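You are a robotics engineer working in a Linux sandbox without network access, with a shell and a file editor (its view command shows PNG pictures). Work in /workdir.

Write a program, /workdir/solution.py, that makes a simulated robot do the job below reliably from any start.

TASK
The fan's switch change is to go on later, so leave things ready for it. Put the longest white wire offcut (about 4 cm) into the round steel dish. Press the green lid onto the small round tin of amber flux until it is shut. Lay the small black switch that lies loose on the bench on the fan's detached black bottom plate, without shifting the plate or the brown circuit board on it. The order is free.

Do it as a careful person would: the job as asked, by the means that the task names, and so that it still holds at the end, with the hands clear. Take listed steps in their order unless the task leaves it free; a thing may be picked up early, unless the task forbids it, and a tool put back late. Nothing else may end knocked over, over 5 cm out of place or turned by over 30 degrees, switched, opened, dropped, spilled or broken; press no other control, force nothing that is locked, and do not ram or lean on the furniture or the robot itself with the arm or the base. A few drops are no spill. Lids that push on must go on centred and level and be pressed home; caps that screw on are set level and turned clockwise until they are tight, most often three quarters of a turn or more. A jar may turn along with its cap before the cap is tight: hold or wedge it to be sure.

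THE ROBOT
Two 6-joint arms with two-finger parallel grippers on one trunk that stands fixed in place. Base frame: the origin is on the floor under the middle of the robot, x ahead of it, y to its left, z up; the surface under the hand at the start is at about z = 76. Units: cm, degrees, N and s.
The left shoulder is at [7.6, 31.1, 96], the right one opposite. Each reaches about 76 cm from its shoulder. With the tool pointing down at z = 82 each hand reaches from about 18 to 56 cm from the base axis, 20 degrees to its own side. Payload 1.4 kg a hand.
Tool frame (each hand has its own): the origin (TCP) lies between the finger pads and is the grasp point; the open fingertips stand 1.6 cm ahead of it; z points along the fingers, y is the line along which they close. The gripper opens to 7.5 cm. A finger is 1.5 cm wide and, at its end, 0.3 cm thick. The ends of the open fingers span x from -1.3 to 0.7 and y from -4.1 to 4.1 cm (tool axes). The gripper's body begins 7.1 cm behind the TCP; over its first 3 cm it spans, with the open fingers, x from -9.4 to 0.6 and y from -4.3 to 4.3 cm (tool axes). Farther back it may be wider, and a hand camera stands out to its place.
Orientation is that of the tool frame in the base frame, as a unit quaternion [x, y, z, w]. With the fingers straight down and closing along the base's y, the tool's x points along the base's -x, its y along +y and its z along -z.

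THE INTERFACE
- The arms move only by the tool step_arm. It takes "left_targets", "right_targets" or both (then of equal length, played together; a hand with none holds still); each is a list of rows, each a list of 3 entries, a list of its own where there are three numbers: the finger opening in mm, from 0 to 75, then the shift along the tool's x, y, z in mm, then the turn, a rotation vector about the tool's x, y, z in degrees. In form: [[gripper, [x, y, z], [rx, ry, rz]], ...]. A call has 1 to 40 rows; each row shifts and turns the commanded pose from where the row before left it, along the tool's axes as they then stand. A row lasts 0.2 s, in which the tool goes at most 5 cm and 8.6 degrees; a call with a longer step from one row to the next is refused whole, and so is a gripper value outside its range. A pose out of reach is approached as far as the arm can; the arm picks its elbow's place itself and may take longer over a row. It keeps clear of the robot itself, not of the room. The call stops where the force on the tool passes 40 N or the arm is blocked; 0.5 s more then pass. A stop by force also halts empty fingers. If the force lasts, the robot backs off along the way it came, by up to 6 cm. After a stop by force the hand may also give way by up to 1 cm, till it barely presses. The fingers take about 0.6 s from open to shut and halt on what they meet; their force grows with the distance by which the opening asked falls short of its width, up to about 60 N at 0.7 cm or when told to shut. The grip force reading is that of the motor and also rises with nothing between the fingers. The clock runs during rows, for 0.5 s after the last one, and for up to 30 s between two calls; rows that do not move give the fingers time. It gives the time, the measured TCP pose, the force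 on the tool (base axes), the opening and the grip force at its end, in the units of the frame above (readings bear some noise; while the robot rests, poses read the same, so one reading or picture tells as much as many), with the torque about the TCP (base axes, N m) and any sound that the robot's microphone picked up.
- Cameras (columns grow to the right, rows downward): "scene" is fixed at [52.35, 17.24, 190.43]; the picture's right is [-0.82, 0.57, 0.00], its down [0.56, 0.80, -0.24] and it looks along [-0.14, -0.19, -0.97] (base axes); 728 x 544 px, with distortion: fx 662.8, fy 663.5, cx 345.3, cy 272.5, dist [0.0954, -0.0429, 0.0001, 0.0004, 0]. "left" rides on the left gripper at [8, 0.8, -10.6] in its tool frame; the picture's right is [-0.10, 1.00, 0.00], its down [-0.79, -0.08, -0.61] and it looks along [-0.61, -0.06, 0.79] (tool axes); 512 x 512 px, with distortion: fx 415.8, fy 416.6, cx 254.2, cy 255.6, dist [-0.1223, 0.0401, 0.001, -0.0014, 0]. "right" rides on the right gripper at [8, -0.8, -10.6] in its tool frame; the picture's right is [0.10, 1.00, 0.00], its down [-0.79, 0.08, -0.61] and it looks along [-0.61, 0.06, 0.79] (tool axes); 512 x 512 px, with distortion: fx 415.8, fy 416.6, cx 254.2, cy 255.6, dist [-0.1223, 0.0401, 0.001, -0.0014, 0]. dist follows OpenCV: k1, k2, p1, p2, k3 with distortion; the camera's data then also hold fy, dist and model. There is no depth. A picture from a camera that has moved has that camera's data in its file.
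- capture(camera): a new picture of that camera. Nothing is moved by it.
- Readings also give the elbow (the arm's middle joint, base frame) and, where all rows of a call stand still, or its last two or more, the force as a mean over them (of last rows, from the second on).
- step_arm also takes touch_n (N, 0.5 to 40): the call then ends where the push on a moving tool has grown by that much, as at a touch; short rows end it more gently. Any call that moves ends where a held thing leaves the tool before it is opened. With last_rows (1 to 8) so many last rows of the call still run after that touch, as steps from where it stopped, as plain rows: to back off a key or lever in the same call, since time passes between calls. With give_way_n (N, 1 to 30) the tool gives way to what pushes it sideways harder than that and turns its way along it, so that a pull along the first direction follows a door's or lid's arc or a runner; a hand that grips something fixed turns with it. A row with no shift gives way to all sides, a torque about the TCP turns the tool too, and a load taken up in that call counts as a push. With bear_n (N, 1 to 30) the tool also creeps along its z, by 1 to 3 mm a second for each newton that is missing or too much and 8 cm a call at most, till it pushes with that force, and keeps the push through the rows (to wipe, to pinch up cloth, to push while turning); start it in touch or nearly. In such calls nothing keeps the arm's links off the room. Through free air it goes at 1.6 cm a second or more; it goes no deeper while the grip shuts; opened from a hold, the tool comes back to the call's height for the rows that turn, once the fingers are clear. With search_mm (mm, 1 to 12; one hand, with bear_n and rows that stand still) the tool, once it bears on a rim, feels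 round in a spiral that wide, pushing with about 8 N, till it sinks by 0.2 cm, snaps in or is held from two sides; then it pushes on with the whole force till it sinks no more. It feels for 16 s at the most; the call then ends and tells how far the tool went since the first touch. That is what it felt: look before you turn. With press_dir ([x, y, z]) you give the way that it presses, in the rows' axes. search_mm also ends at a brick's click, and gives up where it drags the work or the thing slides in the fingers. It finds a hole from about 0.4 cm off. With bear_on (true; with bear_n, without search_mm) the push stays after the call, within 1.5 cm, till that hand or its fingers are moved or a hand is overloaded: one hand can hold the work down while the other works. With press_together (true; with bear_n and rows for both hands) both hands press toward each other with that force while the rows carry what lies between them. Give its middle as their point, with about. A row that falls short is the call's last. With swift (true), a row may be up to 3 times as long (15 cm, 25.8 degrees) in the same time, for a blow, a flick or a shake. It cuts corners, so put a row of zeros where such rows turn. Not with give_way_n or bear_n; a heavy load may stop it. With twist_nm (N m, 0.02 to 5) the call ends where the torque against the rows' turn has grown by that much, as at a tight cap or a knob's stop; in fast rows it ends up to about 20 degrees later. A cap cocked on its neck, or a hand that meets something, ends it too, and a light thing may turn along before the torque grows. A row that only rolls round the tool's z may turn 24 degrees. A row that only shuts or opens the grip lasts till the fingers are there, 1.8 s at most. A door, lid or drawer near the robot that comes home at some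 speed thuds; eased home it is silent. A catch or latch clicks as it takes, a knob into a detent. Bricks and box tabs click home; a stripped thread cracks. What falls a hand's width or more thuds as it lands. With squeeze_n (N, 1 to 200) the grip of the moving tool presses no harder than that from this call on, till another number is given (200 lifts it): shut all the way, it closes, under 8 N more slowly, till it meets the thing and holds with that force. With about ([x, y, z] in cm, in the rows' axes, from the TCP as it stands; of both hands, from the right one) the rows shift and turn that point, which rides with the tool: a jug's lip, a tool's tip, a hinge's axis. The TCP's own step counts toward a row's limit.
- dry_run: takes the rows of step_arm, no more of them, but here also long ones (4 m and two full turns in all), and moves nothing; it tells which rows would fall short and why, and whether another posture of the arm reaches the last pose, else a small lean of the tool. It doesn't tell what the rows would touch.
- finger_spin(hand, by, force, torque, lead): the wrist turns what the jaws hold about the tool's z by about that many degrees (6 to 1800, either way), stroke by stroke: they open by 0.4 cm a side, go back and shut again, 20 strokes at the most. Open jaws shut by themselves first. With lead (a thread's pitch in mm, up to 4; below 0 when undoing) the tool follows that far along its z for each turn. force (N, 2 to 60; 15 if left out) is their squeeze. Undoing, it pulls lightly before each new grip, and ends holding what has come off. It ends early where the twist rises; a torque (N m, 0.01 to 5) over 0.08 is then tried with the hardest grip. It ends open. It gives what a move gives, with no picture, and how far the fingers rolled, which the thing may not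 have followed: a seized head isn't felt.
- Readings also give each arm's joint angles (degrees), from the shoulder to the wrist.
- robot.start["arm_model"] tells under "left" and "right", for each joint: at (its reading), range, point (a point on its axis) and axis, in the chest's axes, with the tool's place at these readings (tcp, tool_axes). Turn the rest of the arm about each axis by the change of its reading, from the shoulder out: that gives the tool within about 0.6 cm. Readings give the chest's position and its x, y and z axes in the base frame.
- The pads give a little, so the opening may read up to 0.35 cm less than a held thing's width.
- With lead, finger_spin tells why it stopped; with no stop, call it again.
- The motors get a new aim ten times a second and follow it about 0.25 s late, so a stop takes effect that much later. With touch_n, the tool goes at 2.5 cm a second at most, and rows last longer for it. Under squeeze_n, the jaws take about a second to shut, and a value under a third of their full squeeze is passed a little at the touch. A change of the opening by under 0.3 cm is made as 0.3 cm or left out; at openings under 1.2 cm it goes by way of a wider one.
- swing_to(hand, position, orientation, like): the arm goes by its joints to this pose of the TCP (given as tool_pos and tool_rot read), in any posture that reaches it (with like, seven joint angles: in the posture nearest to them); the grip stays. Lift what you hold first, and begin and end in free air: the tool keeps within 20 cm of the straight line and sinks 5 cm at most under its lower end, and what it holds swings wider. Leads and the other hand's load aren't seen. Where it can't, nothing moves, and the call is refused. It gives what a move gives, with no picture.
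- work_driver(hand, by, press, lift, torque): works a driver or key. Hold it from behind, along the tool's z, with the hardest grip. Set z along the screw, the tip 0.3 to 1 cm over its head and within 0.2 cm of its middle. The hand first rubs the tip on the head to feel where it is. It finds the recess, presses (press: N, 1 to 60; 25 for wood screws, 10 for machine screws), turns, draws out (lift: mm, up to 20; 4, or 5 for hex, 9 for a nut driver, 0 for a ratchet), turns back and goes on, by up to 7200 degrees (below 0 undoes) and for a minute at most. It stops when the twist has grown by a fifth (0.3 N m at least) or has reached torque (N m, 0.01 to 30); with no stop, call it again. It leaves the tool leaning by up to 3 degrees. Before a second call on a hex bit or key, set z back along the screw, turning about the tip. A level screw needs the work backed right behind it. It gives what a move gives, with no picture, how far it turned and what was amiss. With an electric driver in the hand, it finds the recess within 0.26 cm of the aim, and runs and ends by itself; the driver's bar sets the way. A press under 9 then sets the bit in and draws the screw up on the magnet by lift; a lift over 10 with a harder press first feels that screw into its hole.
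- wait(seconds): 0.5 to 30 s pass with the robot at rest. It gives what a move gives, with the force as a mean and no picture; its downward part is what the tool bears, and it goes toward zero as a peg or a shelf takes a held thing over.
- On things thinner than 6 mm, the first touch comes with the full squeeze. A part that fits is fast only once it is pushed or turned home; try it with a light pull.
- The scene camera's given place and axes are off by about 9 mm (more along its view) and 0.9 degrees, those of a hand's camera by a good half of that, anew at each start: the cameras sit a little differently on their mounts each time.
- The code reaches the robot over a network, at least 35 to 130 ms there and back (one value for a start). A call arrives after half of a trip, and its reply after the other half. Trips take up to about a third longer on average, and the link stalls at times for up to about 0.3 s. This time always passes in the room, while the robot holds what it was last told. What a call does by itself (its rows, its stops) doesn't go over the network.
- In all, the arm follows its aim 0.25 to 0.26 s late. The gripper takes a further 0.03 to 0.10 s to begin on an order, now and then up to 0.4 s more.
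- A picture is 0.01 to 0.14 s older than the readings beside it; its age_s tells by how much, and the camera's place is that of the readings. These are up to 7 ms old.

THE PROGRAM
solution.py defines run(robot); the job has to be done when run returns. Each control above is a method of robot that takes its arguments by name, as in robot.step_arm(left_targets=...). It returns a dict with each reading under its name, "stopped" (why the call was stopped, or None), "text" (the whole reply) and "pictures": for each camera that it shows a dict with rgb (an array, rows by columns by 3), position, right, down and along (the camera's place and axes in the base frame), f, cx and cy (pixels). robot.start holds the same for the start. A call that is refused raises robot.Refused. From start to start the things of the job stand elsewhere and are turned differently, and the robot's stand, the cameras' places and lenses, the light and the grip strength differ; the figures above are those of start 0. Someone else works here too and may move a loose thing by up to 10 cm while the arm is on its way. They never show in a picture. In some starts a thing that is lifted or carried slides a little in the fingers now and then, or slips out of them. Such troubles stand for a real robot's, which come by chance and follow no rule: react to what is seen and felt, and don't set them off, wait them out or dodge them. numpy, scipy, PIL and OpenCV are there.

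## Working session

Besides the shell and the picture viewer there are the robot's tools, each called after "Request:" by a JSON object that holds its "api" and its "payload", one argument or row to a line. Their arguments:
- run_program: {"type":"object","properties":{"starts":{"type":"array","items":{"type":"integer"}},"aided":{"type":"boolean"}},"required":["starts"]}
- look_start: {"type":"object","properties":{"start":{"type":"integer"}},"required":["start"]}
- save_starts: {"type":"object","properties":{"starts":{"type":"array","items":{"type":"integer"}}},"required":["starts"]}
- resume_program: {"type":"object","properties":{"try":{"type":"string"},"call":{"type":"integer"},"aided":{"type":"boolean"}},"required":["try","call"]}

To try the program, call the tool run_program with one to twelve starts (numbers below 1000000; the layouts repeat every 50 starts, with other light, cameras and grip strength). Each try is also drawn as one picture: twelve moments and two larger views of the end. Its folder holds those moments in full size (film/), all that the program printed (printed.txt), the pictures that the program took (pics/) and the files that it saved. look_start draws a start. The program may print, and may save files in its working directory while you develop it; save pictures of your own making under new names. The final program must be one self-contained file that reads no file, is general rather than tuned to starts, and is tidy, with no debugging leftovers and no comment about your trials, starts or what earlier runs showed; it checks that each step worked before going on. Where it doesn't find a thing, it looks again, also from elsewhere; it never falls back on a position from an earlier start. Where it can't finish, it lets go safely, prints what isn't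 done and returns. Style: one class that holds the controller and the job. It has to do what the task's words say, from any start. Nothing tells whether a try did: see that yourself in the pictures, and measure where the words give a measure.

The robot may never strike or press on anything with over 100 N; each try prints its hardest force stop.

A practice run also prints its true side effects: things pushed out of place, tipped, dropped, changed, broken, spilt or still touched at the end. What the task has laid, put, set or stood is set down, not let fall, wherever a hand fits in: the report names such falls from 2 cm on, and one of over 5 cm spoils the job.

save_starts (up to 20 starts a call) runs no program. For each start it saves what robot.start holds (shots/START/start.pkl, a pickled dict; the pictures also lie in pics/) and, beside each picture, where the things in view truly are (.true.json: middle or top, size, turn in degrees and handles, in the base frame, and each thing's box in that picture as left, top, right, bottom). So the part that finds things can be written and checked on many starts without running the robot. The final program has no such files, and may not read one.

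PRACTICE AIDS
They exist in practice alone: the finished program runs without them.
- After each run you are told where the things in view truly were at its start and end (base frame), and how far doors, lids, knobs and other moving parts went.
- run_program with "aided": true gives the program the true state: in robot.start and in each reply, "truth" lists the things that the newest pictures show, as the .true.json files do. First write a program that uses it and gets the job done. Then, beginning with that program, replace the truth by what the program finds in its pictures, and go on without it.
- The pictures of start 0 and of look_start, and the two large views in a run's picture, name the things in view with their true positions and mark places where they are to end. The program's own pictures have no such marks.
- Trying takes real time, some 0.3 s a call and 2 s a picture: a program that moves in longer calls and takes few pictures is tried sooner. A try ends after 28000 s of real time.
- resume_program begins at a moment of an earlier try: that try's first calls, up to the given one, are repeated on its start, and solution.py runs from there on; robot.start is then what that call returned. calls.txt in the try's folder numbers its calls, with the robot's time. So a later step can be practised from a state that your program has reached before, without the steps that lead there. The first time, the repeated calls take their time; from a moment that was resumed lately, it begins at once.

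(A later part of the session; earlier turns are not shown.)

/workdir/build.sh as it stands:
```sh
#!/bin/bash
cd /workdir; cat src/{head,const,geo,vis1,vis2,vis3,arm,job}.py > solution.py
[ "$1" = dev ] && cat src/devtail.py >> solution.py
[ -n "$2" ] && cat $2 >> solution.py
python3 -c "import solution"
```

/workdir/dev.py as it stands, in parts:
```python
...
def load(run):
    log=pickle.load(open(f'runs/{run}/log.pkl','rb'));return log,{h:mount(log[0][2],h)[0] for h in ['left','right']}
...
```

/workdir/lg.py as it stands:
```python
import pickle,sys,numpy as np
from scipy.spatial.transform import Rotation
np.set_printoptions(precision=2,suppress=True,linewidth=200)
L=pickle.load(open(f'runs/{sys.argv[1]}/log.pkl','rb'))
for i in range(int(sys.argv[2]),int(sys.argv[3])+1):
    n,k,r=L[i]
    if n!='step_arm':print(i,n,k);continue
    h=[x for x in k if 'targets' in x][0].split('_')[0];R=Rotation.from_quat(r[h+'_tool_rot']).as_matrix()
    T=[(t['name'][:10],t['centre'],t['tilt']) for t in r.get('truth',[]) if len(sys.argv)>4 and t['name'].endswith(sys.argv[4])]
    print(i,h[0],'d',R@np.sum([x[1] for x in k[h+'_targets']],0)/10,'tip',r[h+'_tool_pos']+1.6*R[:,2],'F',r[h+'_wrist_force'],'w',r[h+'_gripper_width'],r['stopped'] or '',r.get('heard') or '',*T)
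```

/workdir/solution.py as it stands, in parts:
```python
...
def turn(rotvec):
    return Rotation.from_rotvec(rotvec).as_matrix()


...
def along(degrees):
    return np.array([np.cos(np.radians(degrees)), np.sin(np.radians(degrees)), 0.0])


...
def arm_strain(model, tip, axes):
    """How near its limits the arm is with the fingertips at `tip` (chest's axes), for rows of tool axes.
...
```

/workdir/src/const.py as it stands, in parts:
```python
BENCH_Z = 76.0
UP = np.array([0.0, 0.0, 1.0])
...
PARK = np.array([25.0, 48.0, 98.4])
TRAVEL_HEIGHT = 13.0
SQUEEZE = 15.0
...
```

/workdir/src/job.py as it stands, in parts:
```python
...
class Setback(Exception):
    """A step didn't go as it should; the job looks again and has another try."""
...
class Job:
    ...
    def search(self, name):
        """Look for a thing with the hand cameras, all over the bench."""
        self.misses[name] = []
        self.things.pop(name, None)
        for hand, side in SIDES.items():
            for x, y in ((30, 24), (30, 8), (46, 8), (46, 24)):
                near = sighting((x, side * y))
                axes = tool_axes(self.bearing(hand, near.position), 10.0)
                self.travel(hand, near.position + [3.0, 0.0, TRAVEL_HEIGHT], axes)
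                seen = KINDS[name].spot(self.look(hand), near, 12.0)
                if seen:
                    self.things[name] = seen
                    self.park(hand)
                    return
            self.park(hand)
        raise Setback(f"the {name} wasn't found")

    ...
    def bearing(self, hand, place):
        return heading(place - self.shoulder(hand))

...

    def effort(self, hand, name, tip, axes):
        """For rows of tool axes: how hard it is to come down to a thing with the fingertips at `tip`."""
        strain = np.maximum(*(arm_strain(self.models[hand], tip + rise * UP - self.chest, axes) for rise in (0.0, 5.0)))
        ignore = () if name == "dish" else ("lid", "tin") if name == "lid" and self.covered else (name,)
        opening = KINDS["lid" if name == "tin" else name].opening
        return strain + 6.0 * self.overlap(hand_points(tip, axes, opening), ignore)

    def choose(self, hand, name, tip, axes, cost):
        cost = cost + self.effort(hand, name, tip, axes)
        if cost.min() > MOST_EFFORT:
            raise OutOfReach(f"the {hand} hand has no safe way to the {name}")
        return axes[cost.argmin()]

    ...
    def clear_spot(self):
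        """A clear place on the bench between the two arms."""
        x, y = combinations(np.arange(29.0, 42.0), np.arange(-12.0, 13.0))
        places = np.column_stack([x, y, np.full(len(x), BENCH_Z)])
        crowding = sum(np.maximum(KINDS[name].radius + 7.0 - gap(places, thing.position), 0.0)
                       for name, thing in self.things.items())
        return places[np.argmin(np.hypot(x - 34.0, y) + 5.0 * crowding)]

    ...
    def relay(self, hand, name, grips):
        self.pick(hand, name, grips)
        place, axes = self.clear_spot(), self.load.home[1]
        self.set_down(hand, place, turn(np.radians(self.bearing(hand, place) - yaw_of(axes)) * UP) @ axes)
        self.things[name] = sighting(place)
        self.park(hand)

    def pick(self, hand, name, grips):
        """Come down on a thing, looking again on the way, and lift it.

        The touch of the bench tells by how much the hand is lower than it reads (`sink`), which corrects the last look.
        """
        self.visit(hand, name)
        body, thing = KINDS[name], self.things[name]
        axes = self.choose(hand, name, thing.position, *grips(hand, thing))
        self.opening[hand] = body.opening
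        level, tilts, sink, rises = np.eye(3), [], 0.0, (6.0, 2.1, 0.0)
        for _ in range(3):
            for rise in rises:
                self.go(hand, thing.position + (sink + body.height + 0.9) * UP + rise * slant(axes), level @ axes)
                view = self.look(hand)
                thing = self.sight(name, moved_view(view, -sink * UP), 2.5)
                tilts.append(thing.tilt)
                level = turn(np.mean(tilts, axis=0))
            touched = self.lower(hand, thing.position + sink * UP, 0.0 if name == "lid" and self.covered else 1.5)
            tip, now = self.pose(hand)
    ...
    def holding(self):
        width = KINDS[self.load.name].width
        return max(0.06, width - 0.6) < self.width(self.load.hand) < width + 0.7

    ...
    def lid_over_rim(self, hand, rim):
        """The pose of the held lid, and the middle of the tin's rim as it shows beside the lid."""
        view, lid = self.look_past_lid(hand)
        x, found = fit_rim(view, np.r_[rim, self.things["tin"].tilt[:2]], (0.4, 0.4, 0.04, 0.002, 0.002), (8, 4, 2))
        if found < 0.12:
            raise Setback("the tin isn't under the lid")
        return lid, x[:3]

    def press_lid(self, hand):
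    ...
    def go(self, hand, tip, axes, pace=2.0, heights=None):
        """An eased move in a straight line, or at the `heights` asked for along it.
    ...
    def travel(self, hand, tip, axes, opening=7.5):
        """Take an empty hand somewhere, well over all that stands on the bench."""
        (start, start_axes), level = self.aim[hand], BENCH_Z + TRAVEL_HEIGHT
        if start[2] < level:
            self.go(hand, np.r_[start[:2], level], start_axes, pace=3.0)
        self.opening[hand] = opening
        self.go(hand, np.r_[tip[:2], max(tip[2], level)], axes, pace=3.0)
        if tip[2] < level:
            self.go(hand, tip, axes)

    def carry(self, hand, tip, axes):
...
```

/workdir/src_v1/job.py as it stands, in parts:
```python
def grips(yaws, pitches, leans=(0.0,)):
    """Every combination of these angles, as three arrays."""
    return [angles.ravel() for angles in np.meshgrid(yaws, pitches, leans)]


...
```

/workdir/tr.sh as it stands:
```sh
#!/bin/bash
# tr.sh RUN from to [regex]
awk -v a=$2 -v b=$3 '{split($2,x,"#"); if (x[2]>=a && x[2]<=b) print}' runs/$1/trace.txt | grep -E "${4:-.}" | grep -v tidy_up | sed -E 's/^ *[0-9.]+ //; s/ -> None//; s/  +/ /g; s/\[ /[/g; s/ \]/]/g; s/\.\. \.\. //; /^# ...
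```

View /workdir/v/a.png

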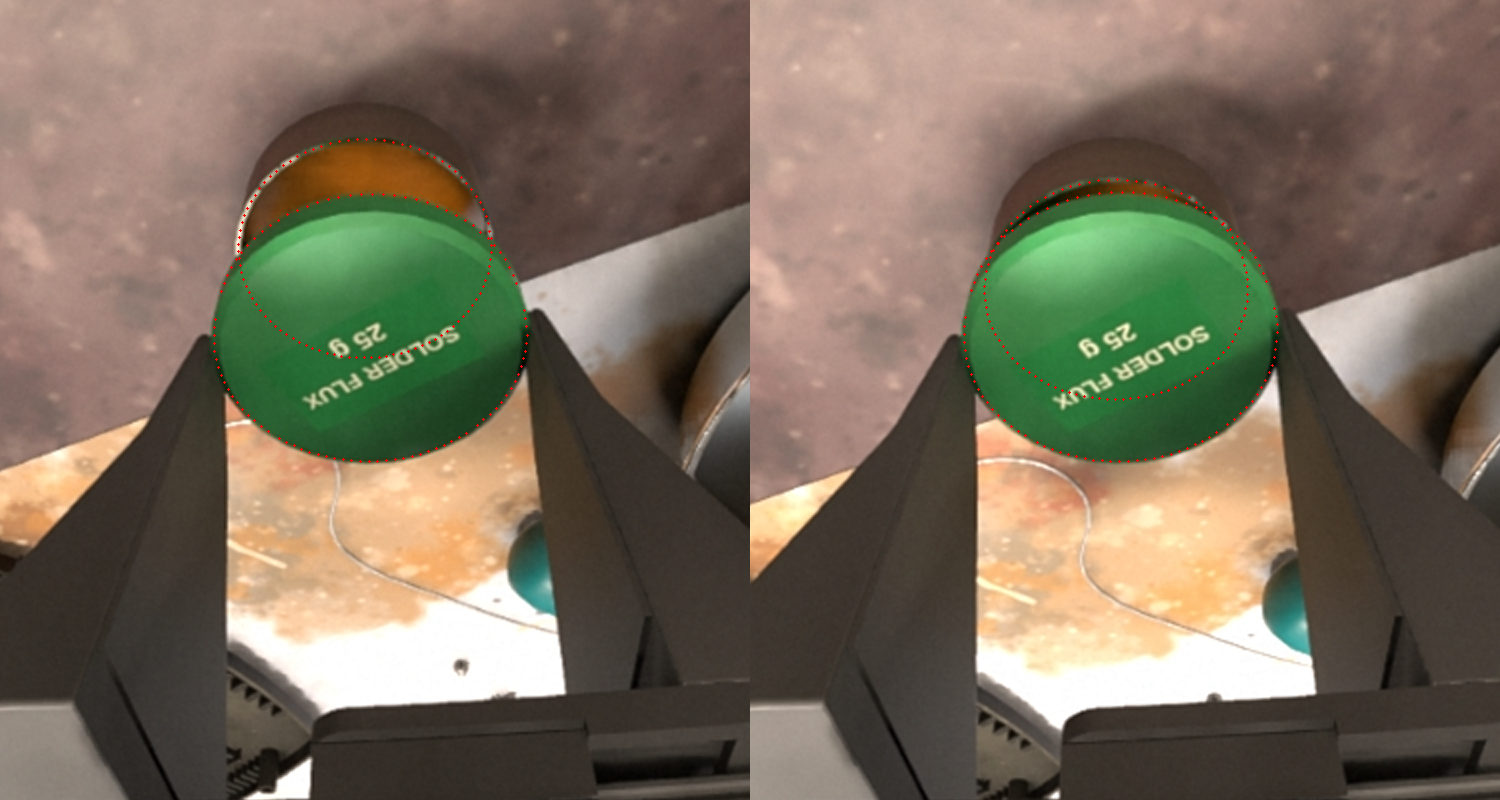

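```bash
cd /workdir && python3 - <<'E'
p='src/job.py';s=open(p).read()
def rep(a,b):
    global s
    assert s.count(a)==1,a
    s=s.replace(a,b)
rep("max(0.06, width - 0.6)","max(0.15, width - 0.6)")
rep('''        axes = self.choose(hand, name, thing.position, *grips(hand, thing))
        self.opening[hand] = body.opening
        level, tilts, sink, rises = np.eye(3), [], 0.0, (6.0, 2.1, 0.0)
''','''        level, (axes, cost) = turn(thing.tilt), grips(hand, thing)
        axes = level.T @ self.choose(hand, name, thing.position, level @ axes, cost)
        self.opening[hand] = body.opening
        tilts, sink, rises = [], 0.0, (6.0, 2.1, 0.0)
''')
rep("place, axes = self.clear_spot(), self.load.home[1]","place, axes = self.clear_spot(), turn(-self.load.tilt) @ self.load.home[1]")
rep('''        if found < 0.12:
            raise Setback("the tin isn't under the lid")
        return lid, x[:3]
''','''        if found < 0.12 and lid[2] - rim[2] > 2.2:
            raise Setback("the tin isn't under the lid")
        return lid, x[:3] if found > 0.18 else rim
''')
rep('''        (start, start_axes), level = self.aim[hand], BENCH_Z + TRAVEL_HEIGHT
        if start[2] < level:
            self.go(hand, np.r_[start[:2], level], start_axes, pace=3.0)
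        self.opening[hand] = opening
        self.go(hand, np.r_[tip[:2], max(tip[2], level)], axes, pace=3.0)
        if tip[2] < level:
            self.go(hand, tip, axes)
''','''        if self.aim[hand][0][2] < TRAVEL_Z:
            self.rise(hand)
        self.opening[hand] = opening
        self.go(hand, np.r_[tip[:2], max(tip[2], TRAVEL_Z)], axes, pace=3.0)
        if tip[2] < TRAVEL_Z:
            self.go(hand, tip, axes)

    def rise(self, hand):
        """Straight up, or slanting where the arm wouldn't reach."""
        tip, axes = self.aim[hand]
        tops = [np.r_[tip[:2], TRAVEL_Z] + out * along(self.bearing(hand, tip)) for out in (0.0, -4.0, -8.0, 4.0)]
        self.go(hand, min(tops, key=lambda top: np.isinf(self.strain(hand, top, axes[None])[0])), axes, pace=3.0)
''')
rep("near.position + [3.0, 0.0, TRAVEL_HEIGHT]","np.array([x + 3.0, side * y, TRAVEL_Z])")
rep("        strain = np.maximum(*(arm_strain(self.models[hand], tip + rise * UP - self.chest, axes) for rise in (0.0, 5.0)))\n","        strain = np.maximum(self.strain(hand, tip, axes), self.strain(hand, tip + 5.0 * UP, axes))\n")
rep("    def effort(self","    def strain(self, hand, tip, axes):\n        return arm_strain(self.models[hand], tip - self.chest, axes)\n\n    def effort(self")
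open(p,'w').write(s)
p='src/const.py';s=open(p).read()
rep("TRAVEL_HEIGHT = 13.0","TRAVEL_Z = BENCH_Z + 13.0")
open(p,'w').write(s)
E
./build.sh dev; grep -n TRAVEL_H solution.py
```

```text
(no output)
```

Request:
{"api": "run_program", "payload": {
  "starts": [27,23,30,31,32,33,34,35],
  "aided": true
}}

```text
start 27: the program ran to its end; ended at 222 s after 191 calls; force stops 0; side effects: none; picture: runs/016_start27/film.png
truly, at the start (base frame, cm): white wire offcut middle [42.5, 23.5, 76.2], turned -121.0 degrees; screw dish middle [60.0, 27.0, 78.1], turned -90.0 degrees; flux tin lid middle [38.0, -0.6, 76.4], turned -100.0 degrees; flux tin middle [50.4, 15.2, 76.9], turned -99.0 degrees; new power switch middle [35.6, -8.7, 76.7], turned -133.0 degrees; fan bottom plate middle [65.4, -6.4, 78.7], turned -68.0 degrees; new power switch button middle [34.5, -9.8, 76.4], slid to -0.0 (shut 0.0, open 0.3); torch slider middle [28.1, -30.5, 79.2], slid to 0.0 (shut 0.0, open 0.7); yellow torch middle [29.9, -30.5, 77.5], turned -90.0 degrees; soldering iron switch middle [29.9, -38.5, 80.0], turned to -12.0 degrees (shut -12.0, open 12.0); power strip switch middle [39.0, -38.5, 80.0], turned to 12.0 degrees (shut -12.0, open 12.0); red meter lead middle [55.3, 45.4, 76.3]; worn power switch middle [63.9, -16.4, 80.5], turned -118.0 degrees; black battery wire middle [66.1, -3.9, 79.6]; red battery wire middle [67.3, -6.0, 81.5]; fan control board middle [66.9, -12.9, 80.7], turned -118.0 degrees
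truly, at the end (base frame, cm): white wire offcut middle [59.1, 27.0, 77.6], turned 179.0 degrees; screw dish middle [60.0, 27.0, 78.1], turned -90.0 degrees; flux tin lid middle [50.4, 15.2, 77.6], turned -77.0 degrees; new power switch middle [60.6, -3.6, 80.7], turned -152.0 degrees; fan bottom plate middle [65.4, -6.4, 78.7], turned -68.0 degrees; soldering iron plug middle [30.3, -45.8, 81.0], turned -90.0 degrees; soldering iron switch middle [29.9, -38.5, 80.0], turned to -12.0 degrees (shut -12.0, open 12.0); power strip plug middle [39.3, -45.8, 81.0], turned -90.0 degrees; power strip switch middle [39.0, -38.5, 80.0], turned to 12.0 degrees (shut -12.0, open 12.0); torch slider middle [28.1, -30.5, 79.2], slid to 0.0 (shut 0.0, open 0.7); torch charging plug middle [33.8, -30.1, 79.7], turned -90.0 degrees; yellow torch middle [29.9, -30.5, 77.5], turned -90.0 degrees; power strip cord middle [49.5, -38.5, 79.0]; soldering iron cord middle [41.4, -49.6, 66.2]; red meter lead middle [55.3, 45.4, 76.3]; charger lead middle [56.5, -31.1, 77.8]
truly, parts that move: new power switch button slides from 0 (shut) to 3 (open) mm: -0 at the start, -0 to -0 on the way, -0 at the end; torch slider slides from 0 (shut) to 7 (open) mm: 0 at the start, 0 to 0 on the way, 0 at the end; soldering iron switch turns from -12 (shut) to 12 (open) degrees: -12 at the start, -12 to -12 on the way, -12 at the end; power strip switch turns from -12 (shut) to 12 (open) degrees: 12 at the start, 12 to 12 on the way, 12 at the end; night lamp slider slides from 0 (shut) to 5 (open) mm: 0 at the start, 0 to 0 on the way, 0 at the end
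Done.
["10:the wire isn't where it was", "16:the switch isn't where it was"] t 222.3 calls 192 real 176

start 23: the program ran to its end; ended at 187 s after 169 calls; force stops 0; side effects: none; picture: runs/016_start23/film.png
truly, at the start (base frame, cm): white wire offcut middle [43.8, 7.2, 76.2], turned 90.0 degrees; screw dish middle [55.0, 27.0, 78.1], turned -90.0 degrees; flux tin lid middle [23.6, -9.1, 76.4], turned 58.0 degrees; flux tin middle [29.0, 25.4, 76.9], turned -24.0 degrees; new power switch middle [39.3, -12.0, 76.7], turned -28.0 degrees; fan bottom plate middle [60.4, -6.4, 78.7], turned -68.0 degrees; new power switch button middle [40.7, -12.8, 76.4], slid to -0.0 (shut 0.0, open 0.3); torch charging plug middle [28.8, -30.1, 79.7], turned -90.0 degrees; yellow torch middle [24.9, -30.5, 77.5], turned -90.0 degrees; power strip switch middle [34.0, -38.5, 80.0], turned to 12.0 degrees (shut -12.0, open 12.0); worn power switch button middle [58.1, -17.8, 80.7], slid to -0.0 (shut 0.0, open 0.3); worn power switch middle [58.9, -16.4, 80.5], turned -118.0 degrees; fan speed slider middle [60.5, -16.9, 81.2], slid to 0.0 (shut 0.0, open 0.5); charger lead middle [51.5, -31.1, 77.8]; red battery connector middle [61.1, -7.2, 80.7], turned -68.0 degrees; power strip cord middle [44.5, -38.5, 79.0]
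truly, at the end (base frame, cm): white wire offcut middle [54.2, 27.1, 77.6], turned 179.0 degrees; screw dish middle [55.0, 27.0, 78.1], turned -90.0 degrees; flux tin lid middle [28.9, 25.3, 77.6], turned 108.0 degrees; flux tin middle [28.9, 25.3, 76.9], turned -24.0 degrees; new power switch middle [55.5, -3.0, 80.7], turned 24.0 degrees; fan bottom plate middle [60.4, -6.4, 78.7], turned -68.0 degrees; soldering iron plug middle [25.3, -45.8, 81.0], turned -90.0 degrees; power strip plug middle [34.3, -45.8, 81.0], turned -90.0 degrees; soldering iron switch middle [24.9, -38.5, 80.0], turned to -12.0 degrees (shut -12.0, open 12.0); power strip switch middle [34.0, -38.5, 80.0], turned to 12.0 degrees (shut -12.0, open 12.0); torch charging plug middle [28.8, -30.1, 79.7], turned -90.0 degrees; torch slider middle [23.1, -30.5, 79.2], slid to 0.0 (shut 0.0, open 0.7); yellow torch middle [24.9, -30.5, 77.5], turned -90.0 degrees; power strip cord middle [44.5, -38.5, 79.0]; red meter lead middle [50.3, 45.4, 76.3]; soldering iron cord middle [36.4, -49.6, 66.2]
truly, parts that move: new power switch button slides from 0 (shut) to 3 (open) mm: -0 at the start, -0 to -0 on the way, -0 at the end; power strip switch turns from -12 (shut) to 12 (open) degrees: 12 at the start, 12 to 12 on the way, 12 at the end; worn power switch button slides from 0 (shut) to 3 (open) mm: -0 at the start, -0 to -0 on the way, -0 at the end; fan speed slider slides from 0 (shut) to 5 (open) mm: 0 at the start, 0 to 0 on the way, 0 at the end; soldering iron switch turns from -12 (shut) to 12 (open) degrees: -12 at the start, -12 to -12 on the way, -12 at the end; torch slider slides from 0 (shut) to 7 (open) mm: 0 at the start, 0 to 0 on the way, 0 at the end; night lamp slider slides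 from 0 (shut) to 5 (open) mm: 0 at the start, 0 to 0 on the way, 0 at the end
Done.
[] t 187.0 calls 170 real 154

start 30: the program ran to its end; ended at 226 s after 217 calls; force stops 0; side effects: none; picture: runs/016_start30/film.png
truly, at the start (base frame, cm): white wire offcut middle [45.3, 8.3, 76.2], turned 139.0 degrees; screw dish middle [55.0, 22.0, 78.1], turned -90.0 degrees; flux tin lid middle [26.6, -15.0, 76.4], turned -104.0 degrees; flux tin middle [35.6, 19.3, 76.9], turned 32.0 degrees; new power switch middle [32.8, -1.7, 76.7], turned 83.0 degrees; fan bottom plate middle [60.4, -11.4, 78.7], turned -68.0 degrees; new power switch button middle [33.0, -0.1, 76.4], slid to -0.0 (shut 0.0, open 0.3); torch charging plug middle [28.8, -35.1, 79.7], turned -90.0 degrees; torch slider middle [23.1, -35.5, 79.2], slid to 0.0 (shut 0.0, open 0.7); yellow torch middle [24.9, -35.5, 77.5], turned -90.0 degrees; red battery connector middle [61.1, -12.2, 80.7], turned -68.0 degrees; black battery wire middle [61.1, -8.9, 79.6]; worn power switch button middle [58.1, -22.8, 80.7], slid to -0.0 (shut 0.0, open 0.3); worn power switch middle [58.9, -21.4, 80.5], turned -118.0 degrees; red battery wire middle [62.3, -11.0, 81.5]; fan control board middle [61.9, -17.9, 80.7], turned -118.0 degrees
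truly, at the end (base frame, cm): white wire offcut middle [53.9, 21.7, 77.6], turned 170.0 degrees; screw dish middle [55.0, 22.0, 78.1], turned -90.0 degrees; flux tin lid middle [34.7, 19.6, 77.6], turned -56.0 degrees; flux tin middle [34.7, 19.6, 76.9], turned 34.0 degrees; new power switch middle [55.1, -8.6, 80.7], turned 22.0 degrees; fan bottom plate middle [60.4, -11.4, 78.7], turned -68.0 degrees; soldering iron plug middle [25.3, -50.8, 81.0], turned -90.0 degrees; soldering iron switch middle [24.9, -43.5, 80.0], turned to -12.0 degrees (shut -12.0, open 12.0); power strip plug middle [34.3, -50.8, 81.0], turned -90.0 degrees; power strip switch middle [34.0, -43.5, 80.0], turned to 12.0 degrees (shut -12.0, open 12.0); torch charging plug middle [28.8, -35.1, 79.7], turned -90.0 degrees; torch slider middle [23.1, -35.5, 79.2], slid to 0.0 (shut 0.0, open 0.7); yellow torch middle [24.9, -35.5, 77.5], turned -90.0 degrees; power strip cord middle [44.5, -43.5, 79.0]; red meter lead middle [50.3, 40.4, 76.3]; charger lead middle [51.5, -36.1, 77.8]
truly, parts that move: new power switch button slides from 0 (shut) to 3 (open) mm: -0 at the start, -0 to -0 on the way, -0 at the end; torch slider slides from 0 (shut) to 7 (open) mm: 0 at the start, 0 to 0 on the way, 0 at the end; worn power switch button slides from 0 (shut) to 3 (open) mm: -0 at the start, -0 to -0 on the way, -0 at the end; voltmeter dial turns from 0 (shut) to 90 (open) degrees: 0 at the start, 0 to 0 on the way, 0 at the end; soldering iron switch turns from -12 (shut) to 12 (open) degrees: -12 at the start, -12 to -12 on the way, -12 at the end; power strip switch turns from -12 (shut) to 12 (open) degrees: 12 at the start, 12 to 12 on the way, 12 at the end; night lamp slider slides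 from 0 (shut) to 5 (open) mm: 0 at the start, 0 to 0 on the way, 0 at the end
Done.
[] t 226.2 calls 218 real 180

start 31: the program ran to its end; ended at 269 s after 258 calls; force stops 0; side effects: none; picture: runs/016_start31/film.png
truly, at the start (base frame, cm): white wire offcut middle [42.3, 10.5, 76.2], turned 93.0 degrees; screw dish middle [60.0, 27.0, 78.1], turned -90.0 degrees; flux tin lid middle [42.7, 3.6, 76.4], turned -166.0 degrees; flux tin middle [39.4, 26.5, 76.9], turned -175.0 degrees; new power switch middle [34.1, -8.3, 76.7], turned 33.0 degrees; fan bottom plate middle [65.4, -6.4, 78.7], turned -68.0 degrees; new power switch button middle [35.4, -7.4, 76.4], slid to -0.0 (shut 0.0, open 0.3); torch slider middle [28.1, -30.5, 79.2], slid to 0.0 (shut 0.0, open 0.7); torch charging plug middle [33.8, -30.1, 79.7], turned -90.0 degrees; yellow torch middle [29.9, -30.5, 77.5], turned -90.0 degrees; soldering iron switch middle [29.9, -38.5, 80.0], turned to -12.0 degrees (shut -12.0, open 12.0); power strip switch middle [39.0, -38.5, 80.0], turned to 12.0 degrees (shut -12.0, open 12.0); teal cross screwdriver middle [69.3, 21.2, 77.4], turned 38.0 degrees; red meter lead middle [55.3, 45.4, 76.3]; worn power switch button middle [63.1, -17.8, 80.7], slid to -0.0 (shut 0.0, open 0.3); worn power switch middle [63.9, -16.4, 80.5], turned -118.0 degrees
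truly, at the end (base frame, cm): white wire offcut middle [58.7, 27.3, 77.6], turned 178.0 degrees; screw dish middle [60.0, 27.0, 78.1], turned -90.0 degrees; flux tin lid middle [38.3, 26.5, 77.6], turned -129.0 degrees; flux tin middle [38.3, 26.5, 76.9], turned -174.0 degrees; new power switch middle [59.8, -3.8, 80.7], turned 33.0 degrees; fan bottom plate middle [65.4, -6.4, 78.7], turned -68.0 degrees; soldering iron plug middle [30.3, -45.8, 81.0], turned -90.0 degrees; soldering iron switch middle [29.9, -38.5, 80.0], turned to -12.0 degrees (shut -12.0, open 12.0); power strip plug middle [39.3, -45.8, 81.0], turned -90.0 degrees; power strip switch middle [39.0, -38.5, 80.0], turned to 12.0 degrees (shut -12.0, open 12.0); torch slider middle [28.1, -30.5, 79.2], slid to 0.0 (shut 0.0, open 0.7); torch charging plug middle [33.8, -30.1, 79.7], turned -90.0 degrees; yellow torch middle [29.9, -30.5, 77.5], turned -90.0 degrees; power strip cord middle [49.5, -38.5, 79.0]; soldering iron cord middle [41.4, -49.6, 66.2]; red meter lead middle [55.3, 45.4, 76.3]
truly, parts that move: new power switch button slides from 0 (shut) to 3 (open) mm: -0 at the start, -0 to -0 on the way, -0 at the end; torch slider slides from 0 (shut) to 7 (open) mm: 0 at the start, 0 to 0 on the way, 0 at the end; soldering iron switch turns from -12 (shut) to 12 (open) degrees: -12 at the start, -12 to -12 on the way, -12 at the end; power strip switch turns from -12 (shut) to 12 (open) degrees: 12 at the start, 12 to 12 on the way, 12 at the end; worn power switch button slides from 0 (shut) to 3 (open) mm: -0 at the start, -0 to -0 on the way, -0 at the end; fan speed slider slides from 0 (shut) to 5 (open) mm: 0 at the start, 0 to 0 on the way, 0 at the end; night lamp slider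 slides from 0 (shut) to 5 (open) mm: 0 at the start, 0 to 0 on the way, 0 at the end
Done.
["10:the wire isn't where it was", "114:the tin wasn't felt under the lid"] t 268.7 calls 259 real 218

start 32: the program ran to its end; ended at 189 s after 170 calls; force stops 0; side effects: none; picture: runs/016_start32/film.png
truly, at the start (base frame, cm): white wire offcut middle [42.8, 27.8, 76.2], turned -103.0 degrees; screw dish middle [55.0, 27.0, 78.1], turned -90.0 degrees; flux tin lid middle [28.7, -3.7, 76.4], turned -73.0 degrees; flux tin middle [34.1, 7.8, 76.9], turned 39.0 degrees; new power switch middle [37.2, -2.0, 76.7], turned -81.0 degrees; fan bottom plate middle [60.4, -6.4, 78.7], turned -68.0 degrees; new power switch button middle [37.5, -3.6, 76.4], slid to -0.0 (shut 0.0, open 0.3); yellow torch middle [24.9, -30.5, 77.5], turned -90.0 degrees; teal cross screwdriver middle [64.3, 21.2, 77.4], turned 38.0 degrees; red meter lead middle [50.3, 45.4, 76.3]; worn power switch button middle [58.1, -17.8, 80.7], slid to -0.0 (shut 0.0, open 0.3); worn power switch middle [58.9, -16.4, 80.5], turned -118.0 degrees; red battery connector middle [61.1, -7.2, 80.7], turned -68.0 degrees; black battery wire middle [61.1, -3.9, 79.6]; red battery wire middle [62.3, -6.0, 81.5]; power strip switch middle [34.0, -38.5, 80.0], turned to 12.0 degrees (shut -12.0, open 12.0)
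truly, at the end (base frame, cm): white wire offcut middle [54.2, 26.9, 77.6], turned 172.0 degrees; screw dish middle [55.0, 27.0, 78.1], turned -90.0 degrees; flux tin lid middle [34.2, 7.8, 77.6], turned -49.0 degrees; flux tin middle [34.2, 7.8, 76.9], turned 39.0 degrees; new power switch middle [55.6, -3.6, 80.7], turned -155.0 degrees; fan bottom plate middle [60.4, -6.4, 78.7], turned -68.0 degrees; soldering iron plug middle [25.3, -45.8, 81.0], turned -90.0 degrees; power strip plug middle [34.3, -45.8, 81.0], turned -90.0 degrees; soldering iron switch middle [24.9, -38.5, 80.0], turned to -12.0 degrees (shut -12.0, open 12.0); power strip switch middle [34.0, -38.5, 80.0], turned to 12.0 degrees (shut -12.0, open 12.0); torch charging plug middle [28.8, -30.1, 79.7], turned -90.0 degrees; torch slider middle [23.1, -30.5, 79.2], slid to 0.0 (shut 0.0, open 0.7); yellow torch middle [24.9, -30.5, 77.5], turned -90.0 degrees; power strip cord middle [44.5, -38.5, 79.0]; red meter lead middle [50.3, 45.4, 76.3]; soldering iron cord middle [36.4, -49.6, 66.2]
truly, parts that move: new power switch button slides from 0 (shut) to 3 (open) mm: -0 at the start, -0 to -0 on the way, -0 at the end; worn power switch button slides from 0 (shut) to 3 (open) mm: -0 at the start, -0 to -0 on the way, -0 at the end; power strip switch turns from -12 (shut) to 12 (open) degrees: 12 at the start, 12 to 12 on the way, 12 at the end; voltmeter dial turns from 0 (shut) to 90 (open) degrees: 0 at the start, 0 to 0 on the way, 0 at the end; soldering iron switch turns from -12 (shut) to 12 (open) degrees: -12 at the start, -12 to -12 on the way, -12 at the end; torch slider slides from 0 (shut) to 7 (open) mm: 0 at the start, 0 to 0 on the way, 0 at the end; night lamp slider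 slides from 0 (shut) to 5 (open) mm: 0 at the start, 0 to 0 on the way, 0 at the end
Done.
[] t 189.0 calls 171 real 152

start 33: the program ran to its end; ended at 219 s after 205 calls; force stops 0; side effects: none; picture: runs/016_start33/film.png
truly, at the start (base frame, cm): white wire offcut middle [43.5, -2.9, 76.2], turned 49.0 degrees; screw dish middle [55.0, 22.0, 78.1], turned -90.0 degrees; flux tin lid middle [40.5, -19.7, 76.4], turned -88.0 degrees; flux tin middle [39.5, 19.8, 76.9], turned -143.0 degrees; new power switch middle [27.6, -15.6, 76.7], turned 10.0 degrees; fan bottom plate middle [60.4, -11.4, 78.7], turned -68.0 degrees; new power switch button middle [29.2, -15.3, 76.4], slid to -0.0 (shut 0.0, open 0.3); yellow torch middle [24.9, -35.5, 77.5], turned -90.0 degrees; worn power switch button middle [58.1, -22.8, 80.7], slid to -0.0 (shut 0.0, open 0.3); worn power switch middle [58.9, -21.4, 80.5], turned -118.0 degrees; power strip switch middle [34.0, -43.5, 80.0], turned to 12.0 degrees (shut -12.0, open 12.0); soldering iron switch middle [24.9, -43.5, 80.0], turned to -12.0 degrees (shut -12.0, open 12.0); red battery connector middle [61.1, -12.2, 80.7], turned -68.0 degrees; fan speed slider middle [60.5, -21.9, 81.2], slid to 0.0 (shut 0.0, open 0.5); red battery wire middle [62.3, -11.0, 81.5]; teal cross screwdriver middle [64.3, 16.2, 77.4], turned 38.0 degrees
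truly, at the end (base frame, cm): white wire offcut middle [53.7, 21.6, 77.6], turned -13.0 degrees; screw dish middle [55.0, 22.0, 78.1], turned -90.0 degrees; flux tin lid middle [39.5, 19.8, 77.6], turned -22.0 degrees; flux tin middle [39.5, 19.8, 76.9], turned -143.0 degrees; new power switch middle [55.7, -8.2, 80.7], turned 20.0 degrees; fan bottom plate middle [60.4, -11.4, 78.7], turned -68.0 degrees; soldering iron plug middle [25.3, -50.8, 81.0], turned -90.0 degrees; soldering iron switch middle [24.9, -43.5, 80.0], turned to -12.0 degrees (shut -12.0, open 12.0); power strip plug middle [34.3, -50.8, 81.0], turned -90.0 degrees; power strip switch middle [34.0, -43.5, 80.0], turned to 12.0 degrees (shut -12.0, open 12.0); torch charging plug middle [28.8, -35.1, 79.7], turned -90.0 degrees; torch slider middle [23.1, -35.5, 79.2], slid to 0.0 (shut 0.0, open 0.7); yellow torch middle [24.9, -35.5, 77.5], turned -90.0 degrees; power strip cord middle [44.5, -43.5, 79.0]; red meter lead middle [50.3, 40.4, 76.3]; soldering iron cord middle [36.4, -54.6, 66.2]
truly, parts that move: new power switch button slides from 0 (shut) to 3 (open) mm: -0 at the start, -0 to -0 on the way, -0 at the end; worn power switch button slides from 0 (shut) to 3 (open) mm: -0 at the start, -0 to -0 on the way, -0 at the end; power strip switch turns from -12 (shut) to 12 (open) degrees: 12 at the start, 12 to 12 on the way, 12 at the end; soldering iron switch turns from -12 (shut) to 12 (open) degrees: -12 at the start, -12 to -12 on the way, -12 at the end; fan speed slider slides from 0 (shut) to 5 (open) mm: 0 at the start, 0 to 0 on the way, 0 at the end; torch slider slides from 0 (shut) to 7 (open) mm: 0 at the start, 0 to 0 on the way, 0 at the end; night lamp slider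 slides from 0 (shut) to 5 (open) mm: 0 at the start, 0 to 0 on the way, 0 at the end
Done.
['93:the left hand has no safe way to the lid', 'relay'] t 219.1 calls 206 real 171

start 34: the program ran to its end; ended at 188 s after 179 calls; force stops 0; side effects: none; picture: runs/016_start34/film.png
truly, at the start (base frame, cm): white wire offcut middle [47.5, 15.0, 76.2], turned -93.0 degrees; screw dish middle [60.0, 17.0, 78.1], turned -90.0 degrees; flux tin lid middle [38.3, -18.4, 76.4], turned -82.0 degrees; flux tin middle [43.6, -1.5, 76.9], turned -113.0 degrees; new power switch middle [47.7, -15.4, 76.7], turned 45.0 degrees; fan bottom plate middle [65.4, -16.4, 78.7], turned -68.0 degrees; new power switch button middle [48.8, -14.2, 76.4], slid to -0.0 (shut 0.0, open 0.3); torch slider middle [28.1, -40.5, 79.2], slid to 0.0 (shut 0.0, open 0.7); yellow torch middle [29.9, -40.5, 77.5], turned -90.0 degrees; red meter lead middle [55.3, 35.4, 76.3]; soldering iron switch middle [29.9, -48.5, 80.0], turned to -12.0 degrees (shut -12.0, open 12.0); black meter lead middle [57.5, 53.3, 76.3]; worn power switch button middle [63.1, -27.8, 80.7], slid to -0.0 (shut 0.0, open 0.3); worn power switch middle [63.9, -26.4, 80.5], turned -118.0 degrees; red battery connector middle [66.1, -17.2, 80.7], turned -68.0 degrees; voltmeter dial middle [63.6, 45.0, 79.3], turned to 0.0 degrees (shut 0.0, open 90.0)
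truly, at the end (base frame, cm): white wire offcut middle [59.3, 17.1, 77.6], turned -16.0 degrees; screw dish middle [60.0, 17.0, 78.1], turned -90.0 degrees; flux tin lid middle [43.5, -1.5, 77.6], turned -64.0 degrees; flux tin middle [43.5, -1.5, 76.9], turned -113.0 degrees; new power switch middle [59.7, -13.2, 80.7], turned 18.0 degrees; fan bottom plate middle [65.4, -16.4, 78.7], turned -68.0 degrees; soldering iron switch middle [29.9, -48.5, 80.0], turned to -12.0 degrees (shut -12.0, open 12.0); soldering iron plug middle [30.3, -55.8, 81.0], turned -90.0 degrees; torch slider middle [28.1, -40.5, 79.2], slid to 0.0 (shut 0.0, open 0.7); torch charging plug middle [33.8, -40.1, 79.7], turned -90.0 degrees; yellow torch middle [29.9, -40.5, 77.5], turned -90.0 degrees; power strip switch middle [39.0, -48.5, 80.0], turned to 12.0 degrees (shut -12.0, open 12.0); power strip plug middle [39.3, -55.8, 81.0], turned -90.0 degrees; power strip cord middle [49.5, -48.5, 79.0]; charger lead middle [56.5, -41.1, 77.8]; soldering iron cord middle [41.4, -59.6, 66.2]
truly, parts that move: new power switch button slides from 0 (shut) to 3 (open) mm: -0 at the start, -0 to -0 on the way, -0 at the end; torch slider slides from 0 (shut) to 7 (open) mm: 0 at the start, 0 to 0 on the way, 0 at the end; soldering iron switch turns from -12 (shut) to 12 (open) degrees: -12 at the start, -12 to -12 on the way, -12 at the end; worn power switch button slides from 0 (shut) to 3 (open) mm: -0 at the start, -0 to -0 on the way, -0 at the end; voltmeter dial turns from 0 (shut) to 90 (open) degrees: 0 at the start, 0 to 0 on the way, 0 at the end; power strip switch turns from -12 (shut) to 12 (open) degrees: 12 at the start, 12 to 12 on the way, 12 at the end; fan speed slider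 slides from 0 (shut) to 5 (open) mm: 0 at the start, 0 to 0 on the way, 0 at the end; night lamp slider slides from 0 (shut) to 5 (open) mm: 0 at the start, 0 to 0 on the way, 0 at the end
Done.
[] t 188.2 calls 180 real 157

start 35: the program ran to its end; ended at 191 s after 178 calls; force stops 0; side effects: none; picture: runs/016_start35/film.png
truly, at the start (base frame, cm): white wire offcut middle [42.2, 4.0, 76.2], turned -158.0 degrees; screw dish middle [55.0, 27.0, 78.1], turned -90.0 degrees; flux tin lid middle [32.3, -15.7, 76.4], turned 79.0 degrees; flux tin middle [38.0, 12.7, 76.9], turned 48.0 degrees; new power switch middle [43.0, -4.8, 76.7], turned -14.0 degrees; fan bottom plate middle [60.4, -6.4, 78.7], turned -68.0 degrees; torch charging plug middle [28.8, -30.1, 79.7], turned -90.0 degrees; yellow torch middle [24.9, -30.5, 77.5], turned -90.0 degrees; new power switch button middle [44.6, -5.1, 76.4], slid to -0.0 (shut 0.0, open 0.3); power strip switch middle [34.0, -38.5, 80.0], turned to 12.0 degrees (shut -12.0, open 12.0); worn power switch button middle [58.1, -17.8, 80.7], slid to -0.0 (shut 0.0, open 0.3); worn power switch middle [58.9, -16.4, 80.5], turned -118.0 degrees; charger lead middle [51.5, -31.1, 77.8]; power strip cord middle [44.5, -38.5, 79.0]; fan speed slider middle [60.5, -16.9, 81.2], slid to 0.0 (shut 0.0, open 0.5); red battery connector middle [61.1, -7.2, 80.7], turned -68.0 degrees
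truly, at the end (base frame, cm): white wire offcut middle [53.8, 26.9, 77.6], turned 178.0 degrees; screw dish middle [55.0, 27.0, 78.1], turned -90.0 degrees; flux tin lid middle [38.2, 12.7, 77.6], turned 111.0 degrees; flux tin middle [38.2, 12.7, 76.9], turned 48.0 degrees; new power switch middle [55.2, -3.4, 80.7], turned 28.0 degrees; fan bottom plate middle [60.4, -6.4, 78.7], turned -68.0 degrees; soldering iron plug middle [25.3, -45.8, 81.0], turned -90.0 degrees; power strip plug middle [34.3, -45.8, 81.0], turned -90.0 degrees; soldering iron switch middle [24.9, -38.5, 80.0], turned to -12.0 degrees (shut -12.0, open 12.0); power strip switch middle [34.0, -38.5, 80.0], turned to 12.0 degrees (shut -12.0, open 12.0); torch charging plug middle [28.8, -30.1, 79.7], turned -90.0 degrees; torch slider middle [23.1, -30.5, 79.2], slid to 0.0 (shut 0.0, open 0.7); yellow torch middle [24.9, -30.5, 77.5], turned -90.0 degrees; power strip cord middle [44.5, -38.5, 79.0]; red meter lead middle [50.3, 45.4, 76.3]; soldering iron cord middle [36.4, -49.6, 66.2]
truly, parts that move: new power switch button slides from 0 (shut) to 3 (open) mm: -0 at the start, -0 to -0 on the way, -0 at the end; power strip switch turns from -12 (shut) to 12 (open) degrees: 12 at the start, 12 to 12 on the way, 12 at the end; worn power switch button slides from 0 (shut) to 3 (open) mm: -0 at the start, -0 to -0 on the way, -0 at the end; fan speed slider slides from 0 (shut) to 5 (open) mm: 0 at the start, 0 to 0 on the way, 0 at the end; soldering iron switch turns from -12 (shut) to 12 (open) degrees: -12 at the start, -12 to -12 on the way, -12 at the end; torch slider slides from 0 (shut) to 7 (open) mm: 0 at the start, 0 to 0 on the way, 0 at the end; night lamp slider slides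 from 0 (shut) to 5 (open) mm: 0 at the start, 0 to 0 on the way, 0 at the end
Done.
[] t 190.6 calls 179 real 157
```

```bash
cd /workdir && ./tr.sh 016_start31 85 260 'XX|!!|lower.*1.80|release|press|lid_over|sight tin' 230; python3 lg.py 016_start31 96 115 lid | cut -c1-150; echo;  ./tr.sh 016_start30 130 260 'XX|!!|lower.*1.80|release|press|lid_over|sight tin' 230; ./tr.sh 016_start33 88 95
```

```text
#85 sight tin view 5.00 -> [39.33 26.84 75.83] y0 s0.71 t[2.56 2.22] TRUE [39.4, 26.5, 76.9] y-175.0 t0
#88 lid_over_rim left [39.33 26.84 77.63] -> [39.35 26.92 81.38 0.04 0.06] [39.32 26.65 77.6] tip [39.09 26.93 81.79] lag -0.32 w 5.87 F -0.7 TRUE lid-tin [-0.2 0.4 5.3] t1 askew 1.1
#92 lid_over_rim left [39.32 26.65 77.6] -> [39.39 26.61 80.38 0.03 0.03] [39.35 26.59 77.58] tip [39.12 26.62 80.78] lag 0.34 w 5.87 F 0.9 TRUE lid-tin [-0.2 0.1 4.3] t0 askew 1.2
#95 lid_over_rim left [39.35 26.59 77.58] -> [39.33 26.56 79.51 0.03 0.02] [39.38 26.56 77.56] tip [39.08 26.58 79.9] lag 0.44 w 5.87 F 1.3 TRUE lid-tin [-0.2 0.1 3.4] t1 askew 1.3
#114 lower left [39.2 26.49 77.95] 1.80 -> False tip [39.29 26.47 76.24] lag 1.52 w 5.86 F 9.5 TRUE lid-tin [0. 0. 0.8] t0
#114 XX seat_lid Setback("the tin wasn't felt under the lid")
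#131 release left tip [42.32 4.03 78.43] lag -0.98 w 7.22 F -2.1
#175 release left tip [58.15 27.06 79.52] lag -1.05 w 1.72 F -2.8
#206 sight tin view 5.00 -> [38.24 26.87 75.82] y0 s0.74 t[2.58 2.24] TRUE [38.3, 26.5, 76.9] y-175.0 t0
#209 lid_over_rim left [38.24 26.87 77.62] -> [38.27 26.93 81.28 0.03 0.06] [38.23 26.79 77.59] tip [38.03 26.94 81.7] lag -0.40 w 5.80 F -1.0 TRUE lid-tin [-0.2 0.4 5.2] t1 askew 1.2
#213 lid_over_rim left [38.23 26.79 77.59] -> [38.28 26.8 80.36 0.02 0.02] [38.26 26.69 77.58] tip [38.02 26.82 80.78] lag 0.23 w 5.80 F 0.7 TRUE lid-tin [-0.2 0.3 4.3] t1 askew 1.5
#216 lid_over_rim left [38.26 26.69 77.58] -> [38.24 26.67 79.49 0.03 0.02] [38.28 26.67 77.56] tip [38. 26.69 79.9] lag 0.31 w 5.80 F 1.4 TRUE lid-tin [-0.2 0.1 3.4] t1 askew 1.5
#228 lower left [38.11 26.6 77.97] 1.80 -> True tip [38.09 26.58 77.55] lag 0.96 w 5.78 F 6.1 TRUE lid-tin [-0.2 0. 1.1] t10
#231 release left tip [37.57 26.63 80.46] lag -0.63 w 7.19 F -1.2 TRUE lid-tin [-0.1 0. 1.1] t7
#254 !! ['heard: snap']
#256 press_lid left tip [38.24 26.58 80.77] lag -0.71 w 0.00 F -2.8 TRUE lid-tin [0. 0. 0.7] t0
96 l d [ 0.06 -0.04 -0.25] tip [39.14 26.58 79.58] F [-3.0, 1.4, 1.8] w 5.87   ('flux tin l', [39.2, 26.6, 80.0], 1)
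97 l d [ 0.03 -0.04 -0.25] tip [39.16 26.47 79.39] F [0.7, 0.5, 1.7] w 5.87   ('flux tin l', [39.3, 26.5, 79.8], 1)
98 l d [ 0.02  0.01 -0.25] tip [39.17 26.47 79.14] F [1.7, 1.0, 2.4] w 5.87   ('flux tin l', [39.3, 26.4, 79.6], 1)
99 l d [ 0.02  0.01 -0.25] tip [39.15 26.44 78.83] F [0.7, 0.5, 1.0] w 5.87   ('flux tin l', [39.3, 26.4, 79.3], 1)
100 l d [ 0.03  0.03 -0.25] tip [39.17 26.47 78.66] F [-0.2, -0.5, 0.4] w 5.87   ('flux tin l', [39.3, 26.4, 79.1], 1)
101 l d [ 0.02  0.01 -0.25] tip [39.19 26.44 78.32] F [-0.8, 0.5, 1.8] w 5.87   ('flux tin l', [39.3, 26.4, 78.8], 1)
102 l d [ 0.01  0.03 -0.25] tip [39.2  26.49 78.07] F [-1.7, 0.0, 0.9] w 5.87   ('flux tin l', [39.3, 26.4, 78.5], 1)
103 l d [ 0.    0.   -0.25] tip [39.29 26.44 77.85] F [0.4, 0.2, 1.9] w 5.87   ('flux tin l', [39.4, 26.4, 78.3], 1)
104 l d [-0.04  0.03 -0.25] tip [39.3  26.47 77.76] F [-0.4, -0.5, 3.7] w 5.87   ('flux tin l', [39.4, 26.4, 78.2], 0)
105 l d [-0.05  0.01 -0.25] tip [39.29 26.45 77.72] F [0.9, 0.0, 6.2] w 5.87   ('flux tin l', [39.4, 26.4, 78.2], 0)
106 l d [-0.04  0.02 -0.25] tip [39.33 26.57 77.61] F [1.2, -0.3, 4.0] w 5.88   ('flux tin l', [39.4, 26.4, 78.2], 1)
107 l d [-0.06 -0.04 -0.25] tip [39.35 26.46 77.49] F [0.6, -0.2, 3.8] w 5.87   ('flux tin l', [39.4, 26.4, 78.1], 3)
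108 l d [-0.07  0.02 -0.25] tip [39.35 26.45 77.21] F [-0.9, -0.4, 5.7] w 5.86   ('flux tin l', [39.4, 26.4, 78.0], 6)
109 l d [-0.07  0.02 -0.25] tip [39.31 26.45 76.88] F [2.8, 0.9, 4.1] w 5.87   ('flux tin l', [39.4, 26.4, 77.8], 3)
110 l d [-0.05  0.02 -0.25] tip [39.31 26.49 76.84] F [2.1, 0.5, 6.7] w 5.86   ('flux tin l', [39.4, 26.4, 77.8], 3)
111 l d [-0.05  0.   -0.25] tip [39.3  26.49 76.69] F [0.3, 0.7, 6.6] w 5.87   ('flux tin l', [39.4, 26.4, 77.8], 1)
112 l d [-0.04  0.   -0.25] tip [39.29 26.45 76.48] F [1.0, -0.1, 6.8] w 5.86   ('flux tin l', [39.4, 26.4, 77.7], 0)
113 l d [-0.04  0.02 -0.25] tip [39.3  26.49 76.28] F [0.2, 0.3, 7.0] w 5.86   ('flux tin l', [39.4, 26.4, 77.7], 0)
114 l d [-0.04  0.   -0.25] tip [39.29 26.47 76.24] F [1.3, 0.6, 9.5] w 5.86   ('flux tin l', [39.4, 26.4, 77.7], 0)
115 l d [ 0.04 -0.02  5.28] tip [37.99 26.63 79.41] F [0.7, 0.1, -1.7] w 5.83   ('flux tin l', [38.1, 26.6, 80.7], 2)

#139 sight tin view 5.00 -> [36.24 18.23 76.33] y0 s0.65 t[-2.13 -3.52] TRUE [35.6, 19.3, 76.9] y32.0 t0
#142 lid_over_rim left [36.24 18.23 78.13] -> [36.28 18.18 81.89 -0.02 -0.05] [36.36 18.32 78.11] tip [36.4 18.14 82.3] lag -0.18 w 5.82 F -1.8 TRUE lid-tin [0.2 -0.2 5.1] t1 askew 1.2
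#146 lid_over_rim left [36.36 18.32 78.11] -> [36.26 18.34 80.71 -0.02 -0.07] [36.2 18.3 78.08] tip [36.36 18.3 81.14] lag 0.32 w 5.82 F 1.9 TRUE lid-tin [0.2 0. 4.] t0 askew 1.1
#149 lid_over_rim left [36.2 18.3 78.08] -> [36.15 18.29 79.92 -0.03 -0.08] [36.12 18.23 78.04] tip [36.24 18.25 80.35] lag 0.30 w 5.82 F 0.3 TRUE lid-tin [0.1 0. 3.2] t0 askew 1.3
#164 lower left [36.1 18.26 78.47] 1.80 -> True tip [36.4 18.11 77.41] lag 1.11 w 5.73 F 8.9 TRUE lid-tin [0.1 0. 0.8] t0
#171 lid_over_rim left [36.12 18.23 78.04] -> [35.71 18.38 81.99 -0. -0.04] [35.34 18.55 77.99] tip [36.01 18.24 81.91] lag 0.09 w 5.73 F 1.3 TRUE lid-tin [0.7 -0.2 5.3] t2 askew 2.3
#177 lid_over_rim left [35.34 18.55 77.99] -> [35.27 18.63 80.37 -0. -0.05] [35.27 18.63 78.] tip [35.56 18.49 80.31] lag 0.06 w 5.73 F -0.3 TRUE lid-tin [0.2 0. 3.7] t2 askew 2.0
#181 lid_over_rim left [35.27 18.63 78.] -> [35.24 18.62 79.74 -0. -0.05] [35.24 18.61 77.98] tip [35.54 18.48 79.68] lag 0.14 w 5.73 F 1.0 TRUE lid-tin [0.2 0. 3.] t2 askew 2.0
#193 lower left [35.42 18.53 77.91] 1.80 -> True tip [35.42 18.49 77.37] lag 0.84 w 5.73 F 8.9 TRUE lid-tin [0.1 0. 0.8] t0
#196 release left tip [34.91 18.72 80.53] lag -0.51 w 7.14 F -2.4 TRUE lid-tin [0. 0. 0.8] t0
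#213 !! ['heard: snap']
#215 press_lid left tip [35.17 18.78 81.55] lag -0.36 w 0.00 F -4.6 TRUE lid-tin [0. 0. 0.7] t0
#88 release right tip [55.7 -8.45 82.25] lag -1.26 w 2.74 F -3.0
#88 set_down right [56.12 -8.19 79.5] <24,24,0> tip [55.7 -8.45 82.25] lag -1.26 w 2.74 F -3.0
#90 match_switch [56.75 -7.9 76.] y25 s0.43
#90 confirm right switch plate tip [54.5 -8.93 83.63] lag -0.37 w 2.74 F 0.5
#90 lay_switch 
#93 survey plate [61.1 -11. 76.] y21 s1.00; dish [55.4 22.2 76.] y0 s0.75; lid [41.2 -19.2 76.] y0 s0.45; tin [40.2 20.2 76.] y0 s1.07
#93 XX choose OutOfReach('the left hand has no safe way to the lid')
#93 choose right lid [41.2 -19.2 85.] -> <17,0,0>
```

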